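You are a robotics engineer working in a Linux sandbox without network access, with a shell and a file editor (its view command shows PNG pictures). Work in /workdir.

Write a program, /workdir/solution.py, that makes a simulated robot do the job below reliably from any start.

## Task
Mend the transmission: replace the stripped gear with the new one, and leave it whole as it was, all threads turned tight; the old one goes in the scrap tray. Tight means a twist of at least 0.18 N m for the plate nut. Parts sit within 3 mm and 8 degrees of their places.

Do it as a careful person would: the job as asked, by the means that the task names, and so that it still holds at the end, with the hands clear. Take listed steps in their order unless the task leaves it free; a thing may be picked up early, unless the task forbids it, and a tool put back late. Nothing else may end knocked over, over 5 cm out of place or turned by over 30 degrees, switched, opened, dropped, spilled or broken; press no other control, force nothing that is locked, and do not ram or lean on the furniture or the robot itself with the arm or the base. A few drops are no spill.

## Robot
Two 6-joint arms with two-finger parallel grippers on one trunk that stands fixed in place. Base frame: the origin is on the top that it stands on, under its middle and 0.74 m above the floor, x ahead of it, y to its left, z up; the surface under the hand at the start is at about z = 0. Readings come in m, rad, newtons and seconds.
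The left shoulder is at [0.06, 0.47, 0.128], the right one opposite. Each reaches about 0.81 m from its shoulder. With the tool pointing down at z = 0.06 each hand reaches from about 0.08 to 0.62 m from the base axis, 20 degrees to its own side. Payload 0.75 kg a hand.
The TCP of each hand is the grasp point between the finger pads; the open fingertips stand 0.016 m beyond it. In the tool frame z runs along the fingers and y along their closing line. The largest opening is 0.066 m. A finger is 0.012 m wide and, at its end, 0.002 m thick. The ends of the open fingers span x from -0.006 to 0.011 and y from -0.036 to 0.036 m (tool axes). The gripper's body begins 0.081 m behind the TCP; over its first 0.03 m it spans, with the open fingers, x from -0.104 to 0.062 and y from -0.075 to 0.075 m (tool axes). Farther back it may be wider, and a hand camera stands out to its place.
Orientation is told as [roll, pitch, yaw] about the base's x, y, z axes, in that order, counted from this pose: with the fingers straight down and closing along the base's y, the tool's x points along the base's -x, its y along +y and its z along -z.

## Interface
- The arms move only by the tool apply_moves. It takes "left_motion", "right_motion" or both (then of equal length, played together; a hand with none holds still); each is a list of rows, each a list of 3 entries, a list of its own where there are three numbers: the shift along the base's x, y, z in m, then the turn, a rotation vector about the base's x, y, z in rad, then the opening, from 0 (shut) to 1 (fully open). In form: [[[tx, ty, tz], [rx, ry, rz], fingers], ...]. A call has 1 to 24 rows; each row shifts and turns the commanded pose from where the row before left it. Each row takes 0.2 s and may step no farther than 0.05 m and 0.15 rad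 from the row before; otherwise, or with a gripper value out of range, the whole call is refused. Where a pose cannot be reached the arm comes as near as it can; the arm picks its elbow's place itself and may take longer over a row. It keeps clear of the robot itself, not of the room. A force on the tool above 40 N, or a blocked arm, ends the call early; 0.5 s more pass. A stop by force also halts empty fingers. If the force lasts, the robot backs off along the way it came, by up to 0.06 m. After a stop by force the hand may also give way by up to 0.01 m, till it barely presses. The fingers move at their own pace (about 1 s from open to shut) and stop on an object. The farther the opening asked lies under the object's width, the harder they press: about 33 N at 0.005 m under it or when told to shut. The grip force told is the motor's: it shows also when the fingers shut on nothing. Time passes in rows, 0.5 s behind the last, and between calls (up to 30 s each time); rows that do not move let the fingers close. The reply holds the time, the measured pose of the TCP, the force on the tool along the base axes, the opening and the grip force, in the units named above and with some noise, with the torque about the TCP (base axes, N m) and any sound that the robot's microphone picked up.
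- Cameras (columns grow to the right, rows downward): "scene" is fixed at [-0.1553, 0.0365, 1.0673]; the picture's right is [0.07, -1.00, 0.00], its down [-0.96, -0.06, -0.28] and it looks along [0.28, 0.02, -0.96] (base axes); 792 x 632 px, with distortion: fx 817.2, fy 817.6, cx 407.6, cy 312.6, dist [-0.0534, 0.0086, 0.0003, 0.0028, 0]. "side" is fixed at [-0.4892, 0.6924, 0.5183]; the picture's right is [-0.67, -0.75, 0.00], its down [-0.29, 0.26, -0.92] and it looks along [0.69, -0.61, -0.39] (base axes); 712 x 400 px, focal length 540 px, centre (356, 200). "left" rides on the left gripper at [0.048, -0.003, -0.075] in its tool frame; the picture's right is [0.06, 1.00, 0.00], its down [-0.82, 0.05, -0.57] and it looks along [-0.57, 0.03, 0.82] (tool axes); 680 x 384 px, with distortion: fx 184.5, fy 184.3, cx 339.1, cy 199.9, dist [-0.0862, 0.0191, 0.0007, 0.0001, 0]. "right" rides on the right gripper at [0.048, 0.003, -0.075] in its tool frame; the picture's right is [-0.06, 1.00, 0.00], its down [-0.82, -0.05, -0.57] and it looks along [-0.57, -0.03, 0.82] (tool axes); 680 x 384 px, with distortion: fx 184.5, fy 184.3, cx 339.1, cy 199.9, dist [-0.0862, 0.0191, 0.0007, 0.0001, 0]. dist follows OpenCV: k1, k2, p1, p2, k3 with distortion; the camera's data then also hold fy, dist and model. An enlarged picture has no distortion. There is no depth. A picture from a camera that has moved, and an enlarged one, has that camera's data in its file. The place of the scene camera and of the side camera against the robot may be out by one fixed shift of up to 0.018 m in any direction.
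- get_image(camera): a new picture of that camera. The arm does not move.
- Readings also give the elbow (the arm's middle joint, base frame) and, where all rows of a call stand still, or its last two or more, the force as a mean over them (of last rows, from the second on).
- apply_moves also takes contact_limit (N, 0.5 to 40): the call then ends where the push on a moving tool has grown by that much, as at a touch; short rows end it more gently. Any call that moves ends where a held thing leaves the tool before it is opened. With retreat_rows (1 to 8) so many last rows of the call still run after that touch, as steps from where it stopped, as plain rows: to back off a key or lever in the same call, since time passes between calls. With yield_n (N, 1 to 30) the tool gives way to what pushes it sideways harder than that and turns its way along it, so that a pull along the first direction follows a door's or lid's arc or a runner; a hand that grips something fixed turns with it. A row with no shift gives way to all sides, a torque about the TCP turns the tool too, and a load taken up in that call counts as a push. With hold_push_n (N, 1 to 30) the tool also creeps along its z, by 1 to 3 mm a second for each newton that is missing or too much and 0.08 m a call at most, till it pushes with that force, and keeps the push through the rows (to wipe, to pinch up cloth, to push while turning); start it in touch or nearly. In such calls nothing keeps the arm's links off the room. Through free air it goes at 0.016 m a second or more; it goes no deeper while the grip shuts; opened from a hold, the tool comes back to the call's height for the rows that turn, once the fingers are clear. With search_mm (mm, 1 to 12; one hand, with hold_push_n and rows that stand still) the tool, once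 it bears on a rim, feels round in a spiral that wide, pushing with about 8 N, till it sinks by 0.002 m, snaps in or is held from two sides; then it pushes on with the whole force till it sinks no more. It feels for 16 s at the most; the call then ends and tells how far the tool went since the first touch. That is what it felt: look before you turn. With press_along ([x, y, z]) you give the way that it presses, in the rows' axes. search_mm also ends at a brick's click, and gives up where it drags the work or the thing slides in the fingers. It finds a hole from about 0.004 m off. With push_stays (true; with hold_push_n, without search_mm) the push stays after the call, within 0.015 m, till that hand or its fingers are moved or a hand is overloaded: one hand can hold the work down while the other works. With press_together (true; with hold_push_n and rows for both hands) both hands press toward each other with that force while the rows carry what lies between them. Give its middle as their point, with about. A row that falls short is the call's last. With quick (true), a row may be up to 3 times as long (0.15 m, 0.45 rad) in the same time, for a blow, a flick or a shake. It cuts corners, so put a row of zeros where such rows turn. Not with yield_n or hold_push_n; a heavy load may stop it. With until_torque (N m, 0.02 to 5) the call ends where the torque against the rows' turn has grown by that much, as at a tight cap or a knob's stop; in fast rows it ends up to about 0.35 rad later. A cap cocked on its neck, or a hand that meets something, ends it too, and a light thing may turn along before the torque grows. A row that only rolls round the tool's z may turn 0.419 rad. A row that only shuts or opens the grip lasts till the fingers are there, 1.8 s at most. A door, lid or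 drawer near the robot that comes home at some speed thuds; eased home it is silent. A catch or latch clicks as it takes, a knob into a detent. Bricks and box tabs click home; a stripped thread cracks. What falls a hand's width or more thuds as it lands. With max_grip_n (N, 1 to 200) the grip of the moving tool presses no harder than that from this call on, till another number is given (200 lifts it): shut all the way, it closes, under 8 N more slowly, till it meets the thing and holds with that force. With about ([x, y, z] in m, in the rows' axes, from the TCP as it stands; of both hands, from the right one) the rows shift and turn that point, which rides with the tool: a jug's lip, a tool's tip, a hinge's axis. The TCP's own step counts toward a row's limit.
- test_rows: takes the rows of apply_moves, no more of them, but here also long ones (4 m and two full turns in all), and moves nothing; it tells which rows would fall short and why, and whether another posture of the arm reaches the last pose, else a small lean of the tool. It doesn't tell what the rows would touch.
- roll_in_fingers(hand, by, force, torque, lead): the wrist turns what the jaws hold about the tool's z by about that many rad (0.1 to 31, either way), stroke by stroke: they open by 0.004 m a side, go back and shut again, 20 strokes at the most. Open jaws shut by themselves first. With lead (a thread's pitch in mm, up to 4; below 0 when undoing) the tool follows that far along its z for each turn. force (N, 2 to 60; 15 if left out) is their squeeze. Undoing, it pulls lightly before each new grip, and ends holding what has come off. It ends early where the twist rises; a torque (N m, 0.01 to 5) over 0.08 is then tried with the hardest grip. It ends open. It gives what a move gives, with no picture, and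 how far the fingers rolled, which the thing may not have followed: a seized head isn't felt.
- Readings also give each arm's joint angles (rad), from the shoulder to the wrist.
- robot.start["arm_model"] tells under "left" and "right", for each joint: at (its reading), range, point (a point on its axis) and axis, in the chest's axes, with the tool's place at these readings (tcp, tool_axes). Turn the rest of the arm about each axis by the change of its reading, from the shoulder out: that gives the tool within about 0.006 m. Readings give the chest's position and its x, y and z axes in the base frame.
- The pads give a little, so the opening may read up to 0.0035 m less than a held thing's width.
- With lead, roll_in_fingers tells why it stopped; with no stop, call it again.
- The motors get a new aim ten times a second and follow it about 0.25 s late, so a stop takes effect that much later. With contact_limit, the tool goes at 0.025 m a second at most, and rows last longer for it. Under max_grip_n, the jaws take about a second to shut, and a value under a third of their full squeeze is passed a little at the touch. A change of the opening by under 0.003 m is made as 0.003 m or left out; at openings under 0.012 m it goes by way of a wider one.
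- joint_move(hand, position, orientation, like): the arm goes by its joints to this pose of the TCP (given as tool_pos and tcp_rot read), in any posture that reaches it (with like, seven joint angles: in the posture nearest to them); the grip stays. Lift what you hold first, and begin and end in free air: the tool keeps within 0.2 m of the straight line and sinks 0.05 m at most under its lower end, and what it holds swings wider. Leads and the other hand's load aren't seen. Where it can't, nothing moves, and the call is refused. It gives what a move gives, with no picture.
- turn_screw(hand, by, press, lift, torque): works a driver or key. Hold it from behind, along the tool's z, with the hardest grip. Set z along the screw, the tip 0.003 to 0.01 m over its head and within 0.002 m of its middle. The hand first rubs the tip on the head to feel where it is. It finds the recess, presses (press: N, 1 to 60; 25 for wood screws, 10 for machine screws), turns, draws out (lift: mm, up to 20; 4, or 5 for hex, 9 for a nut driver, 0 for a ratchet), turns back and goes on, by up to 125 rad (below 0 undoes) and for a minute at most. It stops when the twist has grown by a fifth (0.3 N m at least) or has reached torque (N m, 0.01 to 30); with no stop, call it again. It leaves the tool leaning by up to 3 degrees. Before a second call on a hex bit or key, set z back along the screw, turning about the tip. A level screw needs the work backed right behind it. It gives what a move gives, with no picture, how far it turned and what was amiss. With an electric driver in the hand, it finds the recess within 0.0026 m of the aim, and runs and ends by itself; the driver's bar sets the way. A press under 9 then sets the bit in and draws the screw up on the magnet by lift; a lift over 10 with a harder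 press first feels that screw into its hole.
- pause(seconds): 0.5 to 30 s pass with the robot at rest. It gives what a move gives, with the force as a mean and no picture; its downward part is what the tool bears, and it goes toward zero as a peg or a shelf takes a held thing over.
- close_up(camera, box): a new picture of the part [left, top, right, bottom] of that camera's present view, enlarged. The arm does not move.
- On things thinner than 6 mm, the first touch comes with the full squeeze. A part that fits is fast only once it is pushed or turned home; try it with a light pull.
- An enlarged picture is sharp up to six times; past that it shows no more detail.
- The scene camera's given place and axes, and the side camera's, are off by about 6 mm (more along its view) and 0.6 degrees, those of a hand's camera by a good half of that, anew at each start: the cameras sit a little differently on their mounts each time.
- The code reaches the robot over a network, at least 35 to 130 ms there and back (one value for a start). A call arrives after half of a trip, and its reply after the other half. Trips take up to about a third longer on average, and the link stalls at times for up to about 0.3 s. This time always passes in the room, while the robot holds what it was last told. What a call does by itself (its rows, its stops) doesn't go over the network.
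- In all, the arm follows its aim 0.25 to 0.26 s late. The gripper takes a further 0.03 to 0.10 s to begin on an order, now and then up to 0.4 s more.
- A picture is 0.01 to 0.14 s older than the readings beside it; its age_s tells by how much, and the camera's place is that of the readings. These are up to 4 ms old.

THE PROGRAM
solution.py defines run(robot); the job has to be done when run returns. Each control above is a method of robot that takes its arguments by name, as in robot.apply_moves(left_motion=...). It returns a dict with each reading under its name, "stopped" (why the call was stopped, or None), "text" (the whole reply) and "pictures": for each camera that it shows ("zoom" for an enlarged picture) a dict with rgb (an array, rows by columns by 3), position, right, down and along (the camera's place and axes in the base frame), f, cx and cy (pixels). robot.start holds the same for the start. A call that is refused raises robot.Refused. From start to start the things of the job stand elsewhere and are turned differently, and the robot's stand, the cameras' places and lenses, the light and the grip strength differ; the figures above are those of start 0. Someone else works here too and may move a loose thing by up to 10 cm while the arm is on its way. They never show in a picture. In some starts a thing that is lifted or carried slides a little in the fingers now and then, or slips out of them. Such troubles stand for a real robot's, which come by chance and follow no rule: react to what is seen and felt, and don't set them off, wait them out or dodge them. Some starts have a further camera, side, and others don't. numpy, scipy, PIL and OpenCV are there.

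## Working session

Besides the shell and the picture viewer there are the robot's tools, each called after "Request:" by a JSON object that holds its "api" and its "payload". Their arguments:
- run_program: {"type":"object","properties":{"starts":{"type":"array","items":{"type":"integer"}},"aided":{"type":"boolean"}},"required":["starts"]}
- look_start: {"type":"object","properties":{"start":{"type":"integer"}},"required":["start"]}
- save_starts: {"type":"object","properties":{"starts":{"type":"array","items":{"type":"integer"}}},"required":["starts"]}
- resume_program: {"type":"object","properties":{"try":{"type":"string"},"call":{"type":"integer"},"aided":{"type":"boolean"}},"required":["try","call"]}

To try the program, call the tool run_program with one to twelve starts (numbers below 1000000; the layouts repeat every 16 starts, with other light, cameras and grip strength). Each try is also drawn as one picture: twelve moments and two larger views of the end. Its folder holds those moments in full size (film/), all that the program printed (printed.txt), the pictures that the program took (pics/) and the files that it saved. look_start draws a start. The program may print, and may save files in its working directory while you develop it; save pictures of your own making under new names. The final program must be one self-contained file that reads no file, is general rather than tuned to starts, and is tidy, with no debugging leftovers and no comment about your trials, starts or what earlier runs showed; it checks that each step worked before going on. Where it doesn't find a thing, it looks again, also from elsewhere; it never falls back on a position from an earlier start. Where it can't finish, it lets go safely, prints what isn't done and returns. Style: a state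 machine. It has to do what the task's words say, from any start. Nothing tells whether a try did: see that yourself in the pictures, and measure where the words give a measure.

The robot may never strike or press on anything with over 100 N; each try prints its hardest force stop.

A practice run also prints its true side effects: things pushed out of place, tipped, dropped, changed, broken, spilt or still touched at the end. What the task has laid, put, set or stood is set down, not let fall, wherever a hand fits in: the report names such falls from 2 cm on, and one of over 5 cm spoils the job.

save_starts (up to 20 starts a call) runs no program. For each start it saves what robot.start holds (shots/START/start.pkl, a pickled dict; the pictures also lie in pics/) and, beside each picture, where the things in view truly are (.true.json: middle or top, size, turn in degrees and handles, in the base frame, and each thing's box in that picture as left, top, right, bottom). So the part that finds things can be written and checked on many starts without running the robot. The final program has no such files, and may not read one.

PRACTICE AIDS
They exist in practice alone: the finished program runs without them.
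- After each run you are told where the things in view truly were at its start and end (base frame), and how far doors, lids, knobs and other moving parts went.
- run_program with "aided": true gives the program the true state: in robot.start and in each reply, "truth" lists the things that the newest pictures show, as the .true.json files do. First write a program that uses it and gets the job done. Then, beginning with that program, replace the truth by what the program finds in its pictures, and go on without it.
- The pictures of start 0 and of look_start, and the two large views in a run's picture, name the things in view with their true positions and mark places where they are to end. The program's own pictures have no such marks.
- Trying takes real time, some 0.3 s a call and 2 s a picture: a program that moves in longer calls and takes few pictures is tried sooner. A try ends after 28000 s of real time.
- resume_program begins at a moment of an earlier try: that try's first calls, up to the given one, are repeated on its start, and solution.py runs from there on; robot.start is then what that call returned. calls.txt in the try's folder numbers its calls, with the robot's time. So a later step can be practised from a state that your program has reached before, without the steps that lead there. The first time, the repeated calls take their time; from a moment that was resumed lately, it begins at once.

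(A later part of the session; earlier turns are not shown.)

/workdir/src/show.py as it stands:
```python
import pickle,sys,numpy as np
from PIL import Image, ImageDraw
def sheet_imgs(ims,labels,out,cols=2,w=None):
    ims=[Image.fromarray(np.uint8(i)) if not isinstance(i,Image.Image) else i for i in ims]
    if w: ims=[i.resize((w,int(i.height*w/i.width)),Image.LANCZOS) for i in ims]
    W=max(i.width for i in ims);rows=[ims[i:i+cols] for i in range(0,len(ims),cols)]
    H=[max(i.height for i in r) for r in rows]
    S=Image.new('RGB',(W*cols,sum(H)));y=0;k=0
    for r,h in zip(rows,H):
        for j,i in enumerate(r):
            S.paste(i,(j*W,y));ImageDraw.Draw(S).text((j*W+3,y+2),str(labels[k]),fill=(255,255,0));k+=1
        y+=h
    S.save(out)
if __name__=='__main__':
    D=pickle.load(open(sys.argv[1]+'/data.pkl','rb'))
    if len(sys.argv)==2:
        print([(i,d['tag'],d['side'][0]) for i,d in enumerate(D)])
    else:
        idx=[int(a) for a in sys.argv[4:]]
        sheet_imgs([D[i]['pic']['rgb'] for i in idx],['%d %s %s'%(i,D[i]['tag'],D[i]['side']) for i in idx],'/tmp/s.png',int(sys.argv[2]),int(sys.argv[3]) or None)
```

```bash
cd /workdir; cat runs/011_start1/log.txt | cut -c1-230; cat src/look.py src/off.py src/off2.py
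```

```text
3     sight_rig  True share 0.95 n 311 strain 1.5 fits 1 moved [0.2 1.9 0.1] [ 0.02  0.02 -0.09]
===== pick new gear
4 l move<go<pick t503 [140.   76.5 190.1] [ -0.1   0.1 -89.8] lag [ 1.3 -0.9 14. ] F [-0.3, -0.2, -3.4] Mz 0.02 w 0.0659 0.0 ['stops so far: 13, the hardest at 58 N']
5 l move<go<pick t505 [130.7 243.3 171.5] [  0.5  -1.1 -90.6] lag [1.9 0.8 2.3] F [1.9, -3.9, 0.9] Mz 0.04 w 0.0659 0.0 ['stops so far: 13, the hardest at 58 N']
6 l move<go<pick t506 [128.5 241.9  62.9] [ -0.2   0.4 -89.8] lag [ 3.3 -1.2 -0.2] F [1.3, -1.2, 2.3] Mz 0.0 w 0.0659 0.0 ['stops so far: 13, the hardest at 58 N']
7     sight_part new gear True share 1.00 n 258 strain 0.5 fits 6 moved [ 0.  -0.   0.7] [ 0. -0. -0.] at [132.7 242.7  -0.1] [-0.1  0.  49.4]
8 l move<go<pick t507 [131.5 243.   36.4] [ -0.1  -0.  -71.2] lag [ 4.1 -1.2 -1.2] F [0.8, -0.6, 3.1] Mz -0.02 w 0.0659 0.0 ['stops so far: 13, the hardest at 58 N']
9     sight_part new gear True share 1.00 n 257 strain 0.2 fits 6 moved [0.  0.  0.1] [ 0.01  0.02 -0.01] at [132.6 242.8  -0.1] [-0.1 -0.1 49.4]
10 l move<go<pick t509 [133.2 239.7  27.2] [ -0.1  -0.5 -70.8] lag [ 2.   1.9 -3.3] F [0.6, -1.0, 6.9] Mz 0.05 w 0.0659 0.1 ['stops so far: 13, the hardest at 58 N']
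11 l move<settle<pick t509 [134.5 237.6  25.6] [ -0.1  -1.2 -70.8] lag [ 0.3  6.4 -6.4] F [0.2, -0.7, 12.7] Mz 0.02 w 0.0659 0.0 ['stops so far: 13, the hardest at 58 N']
12 l move<settle<pick t510 [133.  237.2  25.5] [ -0.7  -1.2 -70.3] lag [-1.6 12.4 -9. ] F [-0.9, -4.3, 15.9] Mz -0.02 w 0.0659 0.0 ['stops so far: 13, the hardest at 58 N']
13 l move<settle<pick t511 [134.  237.4  25.4] [ -0.3  -1.2 -70.5] lag [ -1.8  16.7 -11.6] F [0.2, -8.4, 23.5] Mz 0.03 w 0.0659 0.0 ['stops so far: 13, the hardest at 58 N']
14 l move<settle<pick t512 [134.2 237.4  25.5] [ -0.1  -1.2 -70.7] lag [ -3.4  20.5 -13.9] F [-0.2, -7.3, 28.7] Mz 0.02 w 0.0659 0.0 ['stops so far: 13, the hardest at 58 N']
15 l move<settle<pick t512 [134.2 237.4  25.4] [ -0.2  -1.2 -70.6] lag [ -4.8  23.3 -15.8] F [1.8, -11.7, 30.6] Mz -0.02 w 0.0659 0.0 ['stops so far: 13, the hardest at 58 N']
16 l move<settle<pick t513 [134.  237.4  25.4] [ -0.3  -1.2 -70.5] lag [ -5.8  26.1 -17.4] F [2.7, -14.5, 28.9] Mz 0.0 w 0.0659 0.1 ['stops so far: 13, the hardest at 58 N']
17 l move<settle<pick t514 [134.  237.4  25.4] [ -0.3  -1.2 -70.5] lag [ -6.4  29.  -18.9] F [3.7, -18.6, 32.2] Mz -0.02 w 0.0659 0.1 ['stops so far: 13, the hardest at 58 N']
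18 l move<settle<pick t515 [134.  237.3  25.5] [ -0.4  -1.2 -70.7] lag [ -7.3  31.9 -20.4] F [-0.5, 0.1, 0.5] Mz -0.01 w 0.0659 0.0 ['stops so far: 14, the hardest at 58 N', 'stopped in row 1 (left hand): the force on the tool pas
19 l move<go<pick t516 [133.5 244.3  16.4] [  0.2   0.1 -69.6] lag [ -6.3  22.5 -15.1] F [1.5, -1.2, 18.0] Mz 0.06 w 0.0659 0.1 ['stops so far: 14, the hardest at 58 N']
20 l move<settle<pick t517 [134.5 241.7  18.7] [ -0.1   0.1 -69.8] lag [-3.3 12.1 -6.4] F [-1.2, 4.7, -2.5] Mz -0.03 w 0.0659 0.0 ['stops so far: 14, the hardest at 58 N']
21 l move<settle<pick t518 [134.2 243.3  18.8] [  0.   -0.5 -69.9] lag [-6.2 17.8 -7.9] F [4.6, -4.3, -1.0] Mz 0.25 w 0.0659 0.1 ['stops so far: 14, the hardest at 58 N']
22 l move<settle<pick t518 [133.9 243.8  16.4] [  0.3   0.9 -69.5] lag [ -5.1  13.3 -10. ] F [0.0, 10.3, 9.2] Mz 0.28 w 0.0659 0.1 ['stops so far: 14, the hardest at 58 N']
23 l set_fingers<pick t520 [133.8 243.6  16.4] [  0.2   0.9 -69.6] lag [-4.5 16.  -8.8] F [2.1, -3.7, 0.3] Mz 0.12 w 0.0512 32.7 ['stops so far: 14, the hardest at 58 N']
24 l move<go<pick t521 [132.3 241.8  36.3] [  0.4   0.4 -70.5] load [131.2 241.   19.7] [-0.6  0.  48.5] lag [-1.3 11.7 -3.2] F [0.1, 0.0, -6.5] Mz -0.04 w 0.0512 32.9 ['stops so far: 14, the hardest at 58 N']
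25     sight_held new gear False share 0.44 n 93 strain 3.4 fits 12 grasp [-0.5 -1.4 16.6] [ -0.7   0.6 119. ] change [0. 0. 0. 0. 0. 0.]
26 l move<go<hover t523 [133.3 233.3 172.6] [  0.4  -0.1 -70.9] load [132.3 232.3 156. ] [-1.1  0.2 48.1] lag [-2.9 16.2 -1.1] F [-0.3, -0.3, -5.3] Mz -0.02 w 0.0512 32.4 ['stops so far: 14, the hardest at 58 N']
27 l move<go<hover t525 [141.8  68.3 169.9] [ -0.9   2.1 -89.4] load [140.1  68.4 153.3] [ 1.5  0.3 29.7] lag [-4.3 16.5 -5.1] F [-1.2, 6.1, -4.4] Mz 0.04 w 0.0512 32.7 ['stops so far: 14, the hardest at 58 N']
28 l move<go<hover t526 [140.9  74.3 141. ] [ -0.2   1.8 -89.7] load [139.4  74.3 124.5] [ 0.9 -0.1 29.3] lag [-4.1 19.6  1. ] F [2.3, -8.2, -1.3] Mz 0.0 w 0.0512 32.7 ['stops so far: 14, the hardest at 58 N']
29     sight_rig new gear True share 0.80 n 73 strain 0.5 fits 1 moved [-0.  -0.3 -1.6] [ 0.04  0.26 -0.04]
30     sight_held new gear False share 0.46 n 97 strain 3.4 fits 12 grasp [-0.5 -1.4 16.6] [ -0.7   0.6 119. ] change [0. 0. 0. 0. 0. 0.]
31 l move<go<enter t527 [143.7  74.2 139.9] [  0.    1.2 -88.9] load [142.3  74.1 123.4] [ 0.3 -0.1 30.1] lag [-2.2 19.9  1.1] F [2.0, -7.5, -1.5] Mz 0.02 w 0.0512 33.2 ['stops so far: 14, the hardest at 58 N']
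32     sight_rig new gear True share 0.80 n 74 strain 0.4 fits 1 moved [-0.   0.1  0.1] [-0.02  0.    0.02]
33 l move<settle<enter t528 [142.1  75.  138.9] [ -0.2   0.7 -88.7] load [140.6  74.7 122.3] [ 0.   0.4 30.4] lag [-3.1 18.6  1.2] F [1.2, -8.2, -1.1] Mz 0.02 w 0.0512 33.1 ['stops so far: 14, the hardest at 58 N']
34 l move<settle<enter t529 [143.3  73.4 136.9] [ -0.    1.  -88.7] load [141.9  73.2 120.3] [ 0.1  0.1 30.3] lag [-2.3 15.  -3.8] F [-1.4, 6.2, -3.5] Mz 0.03 w 0.0512 33.2 ['stops so far: 14, the hardest at 58 N']
35 l move<settle<enter t530 [143.2  73.3 139.3] [ -0.    0.6 -88.7] load [141.8  72.9 122.7] [-0.2  0.3 30.3] lag [-3.8 18.3  4.6] F [0.7, -3.1, -4.0] Mz 0.03 w 0.0512 33.0 ['stops so far: 14, the hardest at 58 N']
36 l move<settle<enter t530 [143.1  73.3 139.3] [  0.3   0.7 -89. ] load [141.8  73.  122.8] [-0.3 -0.  30. ] lag [-4.1 18.4 -1.2] F [1.2, -4.4, -2.2] Mz -0.02 w 0.0512 33.1 ['stops so far: 14, the hardest at 58 N']
37 l move<settle<enter t531 [143.1  74.7 139.4] [  0.4   1.1 -88.9] load [141.8  74.5 122.9] [ 0.  -0.3 30.1] lag [-3.3 17.6 -1.2] F [0.8, -2.4, -2.3] Mz 0.03 w 0.0512 32.9 ['stops so far: 14, the hardest at 58 N']
38 l move<settle<enter t532 [142.4  74.  139.4] [  0.1   0.8 -88.6] load [141.1  73.7 122.9] [-0.1  0.  30.4] lag [-2.5 16.1 -1.3] F [0.3, -2.1, -1.2] Mz 0.03 w 0.0512 33.2 ['stops so far: 14, the hardest at 58 N']
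settled True
39 l move<go<enter t533 [142.8  74.1 135.6] [  0.3   0.7 -88.8] load [141.5  73.8 119. ] [-0.2 -0.1 30.2] lag [ -2.6  19.  -14.7] F [1.0, 0.0, 14.8] Mz -0.06 w 0.0512 32.5 ['stops so far: 14, the hardest at 58 N']
ENTER new gear (0.0015, 0, 0) foot below top 0.8
40     sight_held new gear False share 0.43 n 90 strain 3.2 fits 12 grasp [-0.5 -1.4 16.6] [ -0.7   0.6 119. ] change [0. 0. 0. 0. 0. 0.]
41 l move<go t535 [142.7  73.6 145.9] [  0.2   0.7 -88.8] load [141.4  73.2 129.3] [-0.3  0.  30.2] lag [-2.2 16.2  5.5] F [0.4, -0.3, -4.2] Mz 0.03 w 0.0512 33.2 ['stops so far: 14, the hardest at 58 N']
42     sight_held new gear False share 0.41 n 86 strain 3.3 fits 12 grasp [-0.5 -1.4 16.6] [ -0.7   0.6 119. ] change [0. 0. 0. 0. 0. 0.]
43 l move<go<enter t536 [141.1  70.7 142.7] [  0.4   0.5 -88.8] load [139.8  70.3 126.1] [-0.5 -0.  30.2] lag [-3.3 16.8 -8.3] F [0.1, 2.3, -0.1] Mz 0.01 w 0.0512 32.8 ['stops so far: 14, the hardest at 58 N']
44     sight_rig new gear True share 0.84 n 81 strain 0.5 fits 1 moved [ 0.1 -0.2  0.1] [-0.01 -0.02 -0.01]
45 l move<settle<enter t537 [143.   72.1 138.5] [  0.1   1.1 -88.8] load [141.6  71.9 122. ] [ 0.2 -0.1 30.2] lag [-3.7 19.4 -9.8] F [-1.0, -1.6, 0.3] Mz 0.01 w 0.0512 33.0 ['stops so far: 14, the hardest at 58 N']
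46 l move<settle<enter t538 [141.4  72.  138.3] [  0.1   1.2 -88.7] load [140.1  71.8 121.8] [ 0.3 -0.1 30.3] lag [-3.5 16.2 -1.3] F [0.5, -1.1, -2.6] Mz 0.02 w 0.0512 32.9 ['stops so far: 14, the hardest at 58 N']
47 l move<settle<enter t538 [141.5  71.3 141.1] [  0.2   0.6 -88.7] load [140.2  70.9 124.5] [-0.3  0.1 30.3] lag [-3.4 17.   2.7] F [0.8, -5.8, -0.9] Mz -0.05 w 0.0512 33.0 ['stops so far: 14, the hardest at 58 N']
48 l move<settle<enter t539 [141.2  72.3 140.4] [  0.1   1.  -88.7] load [139.9  72.  123.8] [ 0.1 -0.  30.3] lag [-3.  17.  -8.9] F [-0.8, 3.5, -0.4] Mz -0.01 w 0.0512 33.0 ['stops so far: 14, the hardest at 58 N']
49 l move<settle<enter t540 [140.6  72.6 138.8] [ -0.    1.3 -88.7] load [139.2  72.4 122.3] [ 0.4 -0.  30.3] lag [-2.2 15.3 -8. ] F [-1.8, 7.5, 2.0] Mz -0.04 w 0.0512 32.6 ['stops so far: 14, the hardest at 58 N']
50 l move<settle<enter t541 [140.6  72.6 138.9] [  0.    1.3 -88.9] load [139.2  72.4 122.3] [ 0.4 -0.1 30.1] lag [-1.5 14.7 -2.6] F [-0.8, 2.4, 0.3] Mz -0.03 w 0.0512 32.4 ['stops so far: 14, the hardest at 58 N']
51 l move<settle<enter t541 [140.4  72.5 138.9] [  0.1   1.3 -89. ] load [139.   72.4 122.3] [ 0.4 -0.2 30. ] lag [-1.1 13.9 -2.6] F [-1.6, 5.1, -0.7] Mz -0.05 w 0.0512 32.8 ['stops so far: 14, the hardest at 58 N']
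52 l move<settle<enter t542 [140.3  72.1 138.9] [  0.4   1.3 -89.2] load [139.   72.  122.3] [ 0.2 -0.4 29.8] lag [-0.4 13.4 -2.7] F [-0.9, 3.6, 3.7] Mz -0.02 w 0.0512 33.2 ['stops so far: 14, the hardest at 58 N']
settled False
53 l move<go<enter t544 [140.   72.  134.1] [  0.4   0.6 -89.4] load [138.7  71.6 117.5] [-0.4 -0.  29.7] lag [ -1.1  15.6 -14.6] F [-1.3, 6.0, 16.6] Mz -0.16 w 0.0512 32.7 ['stops so far: 14, the hardest at 58 N']
ENTER new gear (0, -0.0025, 0) foot below top 2.3
54     sight_held new gear False share 0.35 n 74 strain 0.5 fits 12 grasp [-0.5 -1.4 16.6] [ -0.7   0.6 119. ] change [0. 0. 0. 0. 0. 0.]
55 l move<go t545 [140.2  69.1 140.6] [  0.2   0.8 -88.9] load [138.8  68.8 124.1] [-0.1 -0.  30.1] lag [-0.9 16.   3.9] F [-0.8, 2.2, -5.8] Mz 0.03 w 0.0512 32.4 ['stops so far: 14, the hardest at 58 N']
56     sight_held new gear False share 0.36 n 73 strain 2.0 fits 12 grasp [-0.5 -1.4 16.6] [ -0.7   0.6 119. ] change [0. 0. 0. 0. 0. 0.]
57 l move<go<enter t546 [141.1  72.5 140.6] [  0.6   0.3 -80.9] load [139.9  71.9 124. ] [-0.7 -0.1 38.1] lag [-2.6 19.1  1.2] F [1.9, -8.1, -0.4] Mz 0.01 w 0.0512 33.1 ['stops so far: 14, the hardest at 58 N']
58     sight_rig new gear True share 0.78 n 73 strain 0.2 fits 1 moved [-0.1  0.   0. ] [ 0.02 -0.01  0.01]
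59 l move<settle<enter t547 [140.4  72.1 140. ] [  0.3   0.3 -80.8] load [139.2  71.5 123.4] [-0.6  0.1 38.2] lag [-1.2 17.2 -8.4] F [-1.2, 3.0, 0.8] Mz 0.0 w 0.0512 33.5 ['stops so far: 14, the hardest at 58 N']
60 l move<settle<enter t548 [140.5  72.3 140. ] [  0.1   0.4 -81. ] load [139.2  71.7 123.4] [-0.5  0.2 38. ] lag [-0.8 18.5 -2.6] F [-0.8, 0.4, -3.4] Mz 0.04 w 0.0512 33.0 ['stops so far: 14, the hardest at 58 N']
61 l move<settle<enter t549 [140.9  72.9 141. ] [  0.3   0.6 -81.3] load [139.6  72.3 124.4] [-0.4  0.  37.7] lag [ 1.3 19.3 -3.6] F [-1.3, 0.7, -4.1] Mz 0.06 w 0.0512 33.1 ['stops so far: 14, the hardest at 58 N']
62 l move<settle<enter t549 [141.5  72.4 140.6] [  0.1   0.4 -81.1] load [140.2  71.8 124. ] [-0.5  0.2 37.9] lag [-0.8 19.  -6.1] F [-0.2, -3.7, 1.1] Mz 0.0 w 0.0512 33.4 ['stops so far: 14, the hardest at 58 N']
63 l move<settle<enter t550 [141.3  72.2 140.3] [  0.    0.3 -81.1] load [140.   71.5 123.8] [-0.5  0.4 37.9] lag [-2.  22.7 -6.6] F [1.7, -11.3, 4.5] Mz 0.02 w 0.0512 33.5 ['stops so far: 14, the hardest at 58 N']
64 l move<settle<enter t551 [141.1  72.5 140.5] [  0.    0.4 -81.1] load [139.8  71.9 124. ] [-0.4  0.3 37.9] lag [-0.5 21.2 -3.9] F [-0.4, -6.0, -2.2] Mz 0.03 w 0.0512 32.7 ['stops so far: 14, the hardest at 58 N']
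65 l move<settle<enter t552 [140.4  73.1 141.2] [  0.3   0.7 -81.4] load [139.1  72.6 124.7] [-0.3 -0.  37.6] lag [ 0.2 21.6 -4.3] F [-1.2, -3.2, -2.6] Mz 0.05 w 0.0512 32.7 ['stops so far: 14, the hardest at 58 N']
66 l move<settle<enter t552 [139.8  72.6 140.1] [  0.1   0.5 -81.5] load [138.5  72.1 123.6] [-0.4  0.2 37.5] lag [-0.  22.  -7.3] F [0.4, -9.3, 5.0] Mz -0.05 w 0.0512 33.0 ['stops so far: 14, the hardest at 58 N']
settled False
67 l move<go<enter t554 [140.1  71.9 137.5] [ -0.3  -0.3 -81.7] load [138.8  71.1 121. ] [-0.8  1.  37.3] lag [  0.   24.2 -19.7] F [0.1, -6.9, 16.5] Mz -0.12 w 0.0512 33.2 ['stops so far: 14, the hardest at 58 N']
ENTER new gear (0, 0, 0.13962634015954636) foot below top -1.2
68     sight_held new gear False share 0.34 n 72 strain 0.3 fits 12 grasp [-0.5 -1.4 16.6] [ -0.7   0.6 119. ] change [0. 0. 0. 0. 0. 0.]
69 l move<go t555 [140.7  74.3 142.9] [  0.1   1.  -81.2] load [139.4  73.9 126.4] [ 0.  -0.  37.8] lag [ 1.  18.   0.4] F [-1.5, 0.9, -1.8] Mz -0.02 w 0.0512 33.0 ['stops so far: 14, the hardest at 58 N']
70     sight_held new gear False share 0.36 n 75 strain 1.1 fits 12 grasp [-0.5 -1.4 16.6] [ -0.7   0.6 119. ] change [0. 0. 0. 0. 0. 0.]
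71 l move<go<enter t556 [143.7  75.5 142.8] [  0.5   0.6 -68.9] load [142.7  74.7 126.3] [-0.5 -0.2 50.1] lag [-3.2 20.4 -8.4] F [1.1, -7.3, 7.5] Mz -0.12 w 0.0512 33.0 ['stops so far: 14, the hardest at 58 N']
72     sight_rig new gear True share 0.77 n 92 strain 1.5 fits 1 moved [-0.   0.3  0. ] [0.02 0.   0.04]
73 l move<settle<enter t557 [143.8  74.5 142.3] [  0.5   0.1 -68.7] load [142.8  73.6 125.7] [-0.8  0.1 50.3] lag [ -6.7  17.2 -12.3] F [1.2, -1.2, 7.0] Mz -0.06 w 0.0512 32.3 ['stops so far: 14, the hardest at 58 N']
74 l move<settle<enter t558 [143.6  74.8 142. ] [  0.5   0.3 -68.5] load [142.6  73.9 125.5] [-0.7  0.  50.5] lag [ -8.6  19.4 -14.3] F [0.7, 2.3, 8.3] Mz 0.01 w 0.0512 33.4 ['stops so far: 14, the hardest at 58 N']
75 l move<settle<enter t559 [143.3  75.5 141. ] [  0.3   0.8 -68.6] load [142.1  74.8 124.5] [-0.2 -0.1 50.4] lag [ -9.5  18.5 -15.4] F [0.7, 4.0, 10.5] Mz 0.02 w 0.0512 32.9 ['stops so far: 14, the hardest at 58 N']
76 l move<settle<enter t559 [143.1  75.6 140.9] [  0.2   0.9 -68.6] load [142.   74.9 124.3] [-0.  -0.1 50.4] lag [-10.1  16.  -16.1] F [0.7, 7.5, 12.1] Mz -0.02 w 0.0512 32.6 ['stops so far: 14, the hardest at 58 N']
77 l move<settle<enter t560 [143.2  75.4 141. ] [  0.7   0.8 -68.8] load [142.2  74.7 124.4] [-0.4 -0.4 50.2] lag [ -9.7  15.6 -17.2] F [0.2, 8.6, 14.2] Mz -0.04 w 0.0512 32.8 ['stops so far: 14, the hardest at 58 N']
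78 l move<settle<enter t561 [142.8  74.5 140.6] [  0.5   0.7 -68.8] load [141.7  73.7 124.1] [-0.3 -0.2 50.2] lag [ -9.1  15.8 -17.8] F [1.0, 4.5, 15.4] Mz -0.03 w 0.0512 32.9 ['stops so far: 14, the hardest at 58 N']
79 l move<settle<enter t562 [141.9  74.9 140.8] [  0.1   0.9 -68.7] load [140.7  74.2 124.2] [ 0.   0.  50.3] lag [-9.3 17.5 -9.1] F [1.5, 2.5, 1.1] Mz -0.02 w 0.0512 33.5 ['stops so far: 14, the hardest at 58 N']
80 l move<settle<enter t563 [138.7  73.3 140.1] [  0.3   0.6 -69.3] load [137.5  72.5 123.5] [-0.3  0.  49.7] lag [-5.  17.3 -8.5] F [0.3, -0.2, 1.5] Mz -0.03 w 0.0512 33.0 ['stops so far: 14, the hardest at 58 N']
settled False
81 l move<go<enter t565 [140.3  73.2 135.8] [ -0.1   0.4 -69.1] load [139.1  72.3 119.2] [-0.4  0.4 49.9] lag [ -6.2  21.8 -25.3] F [2.0, -1.1, 24.2] Mz -0.1 w 0.0512 32.6 ['stops so far: 14, the hardest at 58 N']
ENTER new gear (0, 0, 0.3490658503988659) foot below top 0.6
82     sight_held new gear False share 0.29 n 63 strain 1.0 fits 12 grasp [-0.5 -1.4 16.6] [ -0.7   0.6 119. ] change [0. 0. 0. 0. 0. 0.]
83 l move<go t566 [139.3  75.4 140.9] [  0.5   1.2 -69.5] load [138.2  74.8 124.3] [ 0.1 -0.5 49.5] lag [-2.9 15.4  5.8] F [-1.0, 0.6, -5.5] Mz 0.03 w 0.0512 33.1 ['stops so far: 14, the hardest at 58 N']
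84     sight_held new gear False share 0.35 n 75 strain 0.9 fits 12 grasp [-0.5 -1.4 16.6] [ -0.7   0.6 119. ] change [0. 0. 0. 0. 0. 0.]
85 l move<go<enter t567 [139.8  74.3 139.4] [ -1.1   1.  -89.3] load [138.1  74.  122.8] [ 0.7  1.  29.7] lag [-2.3 14.7 -4.6] F [-1.4, 6.6, -3.6] Mz 0.02 w 0.0512 32.8 ['stops so far: 14, the hardest at 58 N']
86     sight_rig new gear True share 0.76 n 69 strain 0.4 fits 1 moved [ 0.1 -0.1  0.1] [-0.03 -0.02  0.09]
87 l move<settle<enter t568 [140.6  73.9 139.1] [ -0.5   1.  -88.9] load [139.   73.6 122.5] [ 0.4  0.5 30.1] lag [-3.9 17.4 -8.8] F [-0.1, 0.5, 0.5] Mz -0.03 w 0.0512 32.9 ['stops so far: 14, the hardest at 58 N']
88 l move<settle<enter t569 [140.6  74.1 137.5] [ -0.5   1.3 -89.2] load [139.1  74.  120.9] [ 0.6  0.3 29.8] lag [-4.  18.2  1.4] F [1.2, -5.1, -2.3] Mz 0.02 w 0.0512 32.8 ['stops so far: 14, the hardest at 58 N']
89 l move<settle<enter t570 [140.8  74.2 137.9] [ -0.2   1.3 -89.1] load [139.4  74.1 121.3] [ 0.5  0.1 29.9] lag [-3.8 17.3  1.8] F [2.0, -6.9, -2.6] Mz -0.04 w 0.0512 32.5 ['stops so far: 14, the hardest at 58 N']
90 l move<settle<enter t570 [140.8  74.2 138.2] [  0.    1.3 -89.3] load [139.4  74.  121.7] [ 0.4 -0.1 29.7] lag [-2.6 17.3  2.1] F [0.7, -4.7, -3.4] Mz 0.02 w 0.0512 32.4 ['stops so far: 14, the hardest at 58 N']
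91 l move<settle<enter t571 [141.   74.1 138.3] [  0.2   1.3 -89.4] load [139.6  74.  121.8] [ 0.3 -0.3 29.6] lag [-2.9 17.   2.6] F [0.2, -2.0, -4.6] Mz 0.01 w 0.0512 33.4 ['stops so far: 14, the hardest at 58 N']
settled True
92 l move<go<enter t572 [139.9  73.  125.3] [  0.2   1.6 -89.8] load [138.6  72.9 108.7] [ 0.5 -0.4 29.2] lag [ -2.6  21.4 -12.4] F [1.5, -5.6, 8.0] Mz -0.05 w 0.0512 32.7 ['stops so far: 14, the hardest at 58 N']
ENTER new gear (0, 0, 0) foot below top 11.1
93 l move<go<lower t574 [140.   73.1 109.3] [ -0.1   1.4 -89.4] load [138.6  73.   92.7] [ 0.5 -0.  29.7] lag [ -3.9  21.8 -13. ] F [1.3, -5.4, 3.8] Mz -0.09 w 0.0512 32.9 ['stops so far: 14, the hardest at 58 N']
94 l move<go<lower t576 [139.9  73.5  91.1] [ -0.1   1.  -89.6] load [138.5  73.2  74.5] [ 0.2  0.2 29.4] lag [ -3.3  22.6 -10.5] F [1.6, -12.1, 1.7] Mz -0.03 w 0.0512 32.4 ['stops so far: 14, the hardest at 58 N']
95 l move<go<lower t577 [139.8  73.8  89.2] [  0.1   0.9 -89.6] load [138.5  73.6  72.6] [-0.   0.  29.4] lag [ -3.3  22.8 -19. ] F [-0.6, -2.0, 17.6] Mz -0.09 w 0.0512 33.1 ['stops so far: 14, the hardest at 58 N']
96 l move<go<lower t578 [140.   73.9  89. ] [  0.1   0.4 -89.6] load [138.6  73.5  72.4] [-0.4  0.3 29.4] lag [ -3.3  22.8 -21.8] F [1.5, -1.8, 22.1] Mz -0.09 w 0.0512 33.3 ['stops so far: 14, the hardest at 58 N']
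SEATED new gear 2.3
97     sight_held new gear False share 0.41 n 88 strain 1.2 fits 12 grasp [-0.5 -1.4 16.6] [ -0.7   0.6 119. ] change [0. 0. 0. 0. 0. 0.]
98 l  t579 [139.9  73.8  89.3] [  0.1   0.3 -88.4] load [138.6  73.3  72.7] [-0.5  0.3 30.6] lag [-4.9 18.9 -5.7] F [2.7, -7.9, 1.8] Mz -0.07 w 0.0512 32.4 ['stops so far: 14, the hardest at 58 N']
99 l  t580 [139.9  73.7  89.1] [  0.1   0.2 -86.1] load [138.6  73.2  72.6] [-0.6  0.3 32.9] lag [-4.9 19.  -5.7] F [3.5, -7.2, 4.6] Mz -0.08 w 0.0512 32.7 ['stops so far: 14, the hardest at 58 N']
100 l  t581 [139.9  73.7  89.1] [  0.1   0.2 -85.3] load [138.6  73.2  72.6] [-0.6  0.3 33.7] lag [-4.9 19.  -5.7] F [2.5, -8.3, 2.3] Mz -0.19 w 0.0512 32.6 ['stops so far: 14, the hardest at 58 N']
101 l  t582 [139.9  74.   89.2] [  0.1   0.3 -89.5] load [138.5  73.6  72.6] [-0.5  0.3 29.5] lag [-4.9 18.8 -5.7] F [1.2, -3.9, -0.9] Mz 0.01 w 0.0512 33.1 ['stops so far: 14, the hardest at 58 N']
102     sight_held new gear False share 0.38 n 80 strain 1.2 fits 12 grasp [-0.5 -1.4 16.6] [ -0.7   0.6 119. ] change [0. 0. 0. 0. 0. 0.]
103 l set_fingers<release t584 [139.7  74.9  88.4] [  0.    0.5 -89.6] load [138.4  74.5  71.8] [-0.3  0.3 29.4] lag [-4.8 18.2 -4.7] F [0.8, -3.9, 0.7] Mz -0.04 w 0.0634 0.1 ['stops so far: 14, the hardest at 58 N']
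105 l move<go<release t586 [138.5  73.1 189.7] [ -0.4   0.2 -89.5] lag [-3.9 17.8  5. ] F [0.6, -0.2, -4.2] Mz 0.03 w 0.0634 0.1 ['stops so far: 14, the hardest at 58 N']
106     sight_rig  True share 0.94 n 279 strain 1.9 fits 1 moved [-0. -0.  0.] [-0.02 -0.16 -0.04]
===== pick pinion
107 l move<go<pick t587 [139.6  73.1 190.8] [  0.1   0.1 -89.5] lag [-4.2 17.8 -7.7] F [-0.9, 0.7, 1.8] Mz 0.0 w 0.0461 0.0 ['stops so far: 14, the hardest at 58 N']
108 l move<go<pick t589 [ 37.3 219.5 169.5] [  0.4  -1.  -90.3] lag [-4.3 20.2 -7.8] F [0.5, -4.4, 2.7] Mz 0.02 w 0.0461 0.1 ['stops so far: 14, the hardest at 58 N']
109 l move<go<pick t590 [ 32.8 224.6  62.9] [  0.8   1.6 -90.4] lag [ -4.5  19.3 -11.8] F [0.2, -1.7, 2.3] Mz -0.01 w 0.0461 0.0 ['stops so far: 14, the hardest at 58 N']
110     sight_part pinion True share 1.00 n 126 strain 0.3 fits 6 moved [-0.1 -0.2  0.8] [ 0.02 -0.12  0.  ] at [ 29.6 219.4  -0. ] [-0.  -0.  30.1]
111 l move<go<pick t591 [ 31.1 222.4  43.4] [  0.4   0.4 -90.2] lag [ -4.8  18.6 -12.5] F [0.3, -0.9, 1.7] Mz -0.02 w 0.0461 0.0 ['stops so far: 14, the hardest at 58 N']
112     sight_part pinion False share 0.21 n 27 strain 0.7 fits 6 moved [0. 0. 0.] [0. 0. 0.] at [ 29.6 219.4  -0. ] [-0.  -0.  30.1]
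exec(open('/workdir/src/off2.py').read())
D=loadD(sys.argv[1])
if len(sys.argv)==2: print([(d['n'],d['tag'],d.get('ok')) for d in D])
else:
    sel=[d for a in sys.argv[4:] for d in D if str(d['n'])==a]
    ims=[]
    for d in sel:
        v=View(d['pic'])
        if 'edges' in d:
            im=draw(v,d['pose'],d['edges'],d['good'] if d['good'] is not None and len(d['good'])==len(d['edges']) else None)
            c=np.unpackbits(d['covered'])[:v.covered.size].reshape(v.covered.shape);im[(c>0)&(cv2.erode(c,np.ones((3,3)))==0)]=(255,255,0)
        else: im=v.rgb
        ims.append(im)
    sheet_imgs(ims,['%s %s'%(d['n'],d['tag']) for d in sel],'/tmp/s.png',int(sys.argv[2]),int(sys.argv[3]) or None)
import pickle,sys,json
sys.path.insert(0,'/workdir/src')
exec(open('/workdir/src/a_vision.py').read())
from show import sheet_imgs
np.set_printoptions(suppress=True,linewidth=200,precision=4)
RIG=upright([.14,.06,0])
def loadD(run): return pickle.load(open('/workdir/runs/%s/data.pkl'%run,'rb'))
def view_of(D,i):
    d=D[i];v=View(d['pic'])
    if 'true' in d:
        v.pose=d['true']@d['mount']
        for j in (i,i-1):
            if 'fit' in D[j] and np.allclose(D[j]['read'],d['read'],atol=3e-3): v.pose=D[j]['fit'];break
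    return v
def rect(v,c,half,n=600,grid=True,gain=1.0):
    s=(np.arange(n)+.5)/n*2*half-half
    P=np.stack(np.broadcast_arrays(c[0]+s[None,:],c[1]-s[:,None],c[2]),-1)
    im=(255*(v.sample(v.pixel(P)).clip(0,255)/255)**(1/gain)).astype(np.uint8).copy()
    if grid:
        for r in np.arange(.005,half,.005): cv2.circle(im,(n//2*16-8,n//2*16-8),int(r/half*n/2*16),(0,255,0),1,cv2.LINE_AA,4)
    return im
def draw(v,pose,edges,good=None,up=1):
    im=cv2.resize(v.rgb.clip(0,255).astype(np.uint8),None,fx=up,fy=up,interpolation=cv2.INTER_CUBIC)
    uv=(v.project(apply(pose,edges[:,:3]))+.5)*up-.5
    for k,p in enumerate(uv):
        if np.abs(p).max()<5000: cv2.circle(im,(int(p[0]*16),int(p[1]*16)),18,(0,255,0) if good is None or good[k] else (255,0,255),-1,cv2.LINE_AA,4)
    return im
from scipy.optimize import least_squares
def finger_hull(w,s,x0=.0025):
    A=np.array([x0+.005,s*w/2,.016]);B=A-[.01,0,0];C=A+[0,s*.002,0]
    return np.array([A,B,C,C+.08*np.array([.192,s*.466,-1]),B+.08*np.array([-.354,0,-1]),B+.08*np.array([-.354,s*.466,-1])])
def covered(v,d):
    if 'mount' in d:
        for k in(-1,1): v.cover(apply(inv(d['mount']),finger_hull(d['w'],k)),6)
    return v
def bundle(items,P,fixed=(),reaches=(6,5,4,3,2,2),weak=.003):
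    """items: dict(view,pose(model in cam),model(P,eye)->({name:edges},posts,boxes),cov)"""
    names=[k for k in P if k not in fixed];P=dict(P);P0=dict(P)
    for it in items: it.setdefault('prior',it['pose'].copy());it.pop('dX',None)
    for reach in reaches:
        Hs=np.zeros((len(names),)*2);gs=np.zeros(len(names));back=[];stats={}
        for it in items:
            v=it['view'];eye=inv(it['pose'])[:3,3];G,posts,boxes=it['model'](P,eye)
            E=np.vstack(list(G.values()));lab=np.concatenate([[k]*len(e) for k,e in G.items()]);E=np.c_[E,np.arange(len(E))]
            E=unhidden(E,eye,posts,boxes);uv,al,n=in_picture(v,it['pose'],E);seen=v.shows(uv);E,uv,al,n=E[seen],uv[seen],al[seen],n[seen]
            off=find_edges(v,uv,al,n,E[:,9].astype(int),reach);ok=~np.isnan(off);idx=E[:,10].astype(int);tg=uv+np.nan_to_num(off)[:,None]*n
            def res(Pq,pose): return ((v.project(apply(pose,np.vstack(list(it['model'](Pq,eye)[0].values()))[idx,:3]))-tg)*n).sum(1)
            r=res(P,it['pose']);w=ok*(1+(r/(.35*reach))**2)**-2*it.get('weight',1)
            pts=lambda Pq:np.vstack(list(it['model'](Pq,eye)[0].values()))[:,:3]
            X0=pts(P)
            if 'dX' not in it or len(names)<15: it['dX']=np.array([pts({**P,k:P[k]+1e-6})-X0 for k in names])
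            rs=lambda X,pose:((v.project(apply(pose,X[...,idx,:]))-tg)*n).sum(-1)
            Jp=((rs(X0+it['dX'],it['pose'])-r)/1e-6).T
            Jc=np.array([(rs(X0,nudge(it['pose'],1e-6*e))-r)/1e-6 for e in np.eye(6)]).T
            K=np.linalg.inv(it['cov']);A=Jc.T@(w[:,None]*Jc)+K;B=Jc.T@(w[:,None]*Jp);a=Jc.T@(w*r)+K@between(it['prior'],it['pose'])
            Ai=np.linalg.inv(A);Hs+=Jp.T@(w[:,None]*Jp)-B.T@Ai@B;gs+=Jp.T@(w*r)-B.T@Ai@a;back.append((Ai,B,a))
            it['E'],it['good']=E,ok&(np.abs(r)<.7)
            for k in G: stats.setdefault(k,[]).append(np.where(ok,r,np.nan)[lab[idx]==k])
        sc=np.array([.3 if k.startswith('a') else weak for k in names]);Hs+=np.diag(1/sc**2);gs+=np.array([P[k]-P0[k] for k in names])/sc**2
        dp=-np.linalg.solve(Hs,gs)
        for k,x in zip(names,dp): P[k]+=x
        for it,(Ai,B,a) in zip(items,back): it['pose']=nudge(it['pose'],-Ai@(a+B@dp))
    sd=np.sqrt(np.diag(np.linalg.inv(Hs)))
    print('  '.join('%s %.2f±%.2f'%((k,P[k]/DEG,s/DEG) if k.startswith('a') else (k,P[k]*1e3,s*1e3)) for k,s in zip(names,sd)))
    for k,rs in stats.items():
        r=np.concatenate(rs)
        if len(r): print('   %-12s n %4d found %.2f good %.2f med %.2f'%(k,len(r),np.mean(~np.isnan(r)),np.mean(np.abs(r)<.7),np.nanmedian(r)))
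    return P
def teeth(c,n,tip,root,wt,wr,phase,ch,side=1,k=1):
    a=phase+np.arange(n)*2*np.pi/n;E=[]
    for t in a:
        T=upright(c,t);p=[np.array(x) for x in([root,-wr,0],[tip,-wt,0],[tip,wt,0],[root,wr,0])]
        for i in(0,1,2):
            u,w=p[i],p[i+1];E.append(moved(T,line(u,w,side*np.cross(EZ,w-u)/np.linalg.norm(w-u),ch,1)))
    return np.vstack(E)
def rounded_side(eye,a,b,out,top,bottom,r,ch,n):
    # silhouette of a slab's rounded side from a to b (xy), facing out
    a,b=np.array([*a,0.]),np.array([*b,0.]);d=(eye-a)@out
    z=top-r if d<0 else bottom+r;nrm=np.array([eye[2]-z,-(d+r)]);nrm/=np.linalg.norm(nrm)
    s=out*r*(nrm[0]-1)+EZ*(z+r*nrm[1])
    return line(a+s,b+s,-out,ch,n)
def cog(z,n,tip,root,wt,wr,phase,ch,side=1,k=1):
    C=np.vstack([apply(upright([0,0,z],phase+i*2*np.pi/n),[[root,-wr,0],[tip,-wt,0],[tip,wt,0],[root,wr,0]]) for i in range(n)])
    return polygon(C,ch,k,side)
def drum(eye,r,z0,z1,ch,n=24):
    a0=np.arctan2(eye[1],eye[0]);ph=np.arccos(min(1,r/np.hypot(*eye[:2])))
    E={'far':circle(z1*EZ,r,ch,n,arc=(a0+ph,a0+2*np.pi-ph)),'near':circle(z0*EZ,r,ch,n,arc=(a0-ph*.9,a0+ph*.9))}
    o=[np.array([np.cos(a),np.sin(a),0]) for a in(a0-ph,a0+ph)]
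    E['sides']=np.vstack([line(r*u+z0*EZ,r*u+z1*EZ,-u,ch,4) for u in o]);E['rim']=(a0-ph,a0+ph);return E
import pickle,sys,json,time
sys.path.insert(0,'/workdir/src')
for f in('a_vision','b_arm','c_models'): exec(compile(open('/workdir/src/%s.py'%f).read(),f,'exec'))
s=open('/workdir/src/off.py').read();exec(s[s.index('from show'):s.index('from scipy.optimize')]);exec(s[s.index('def finger_hull'):s.index('def bundle')])
```

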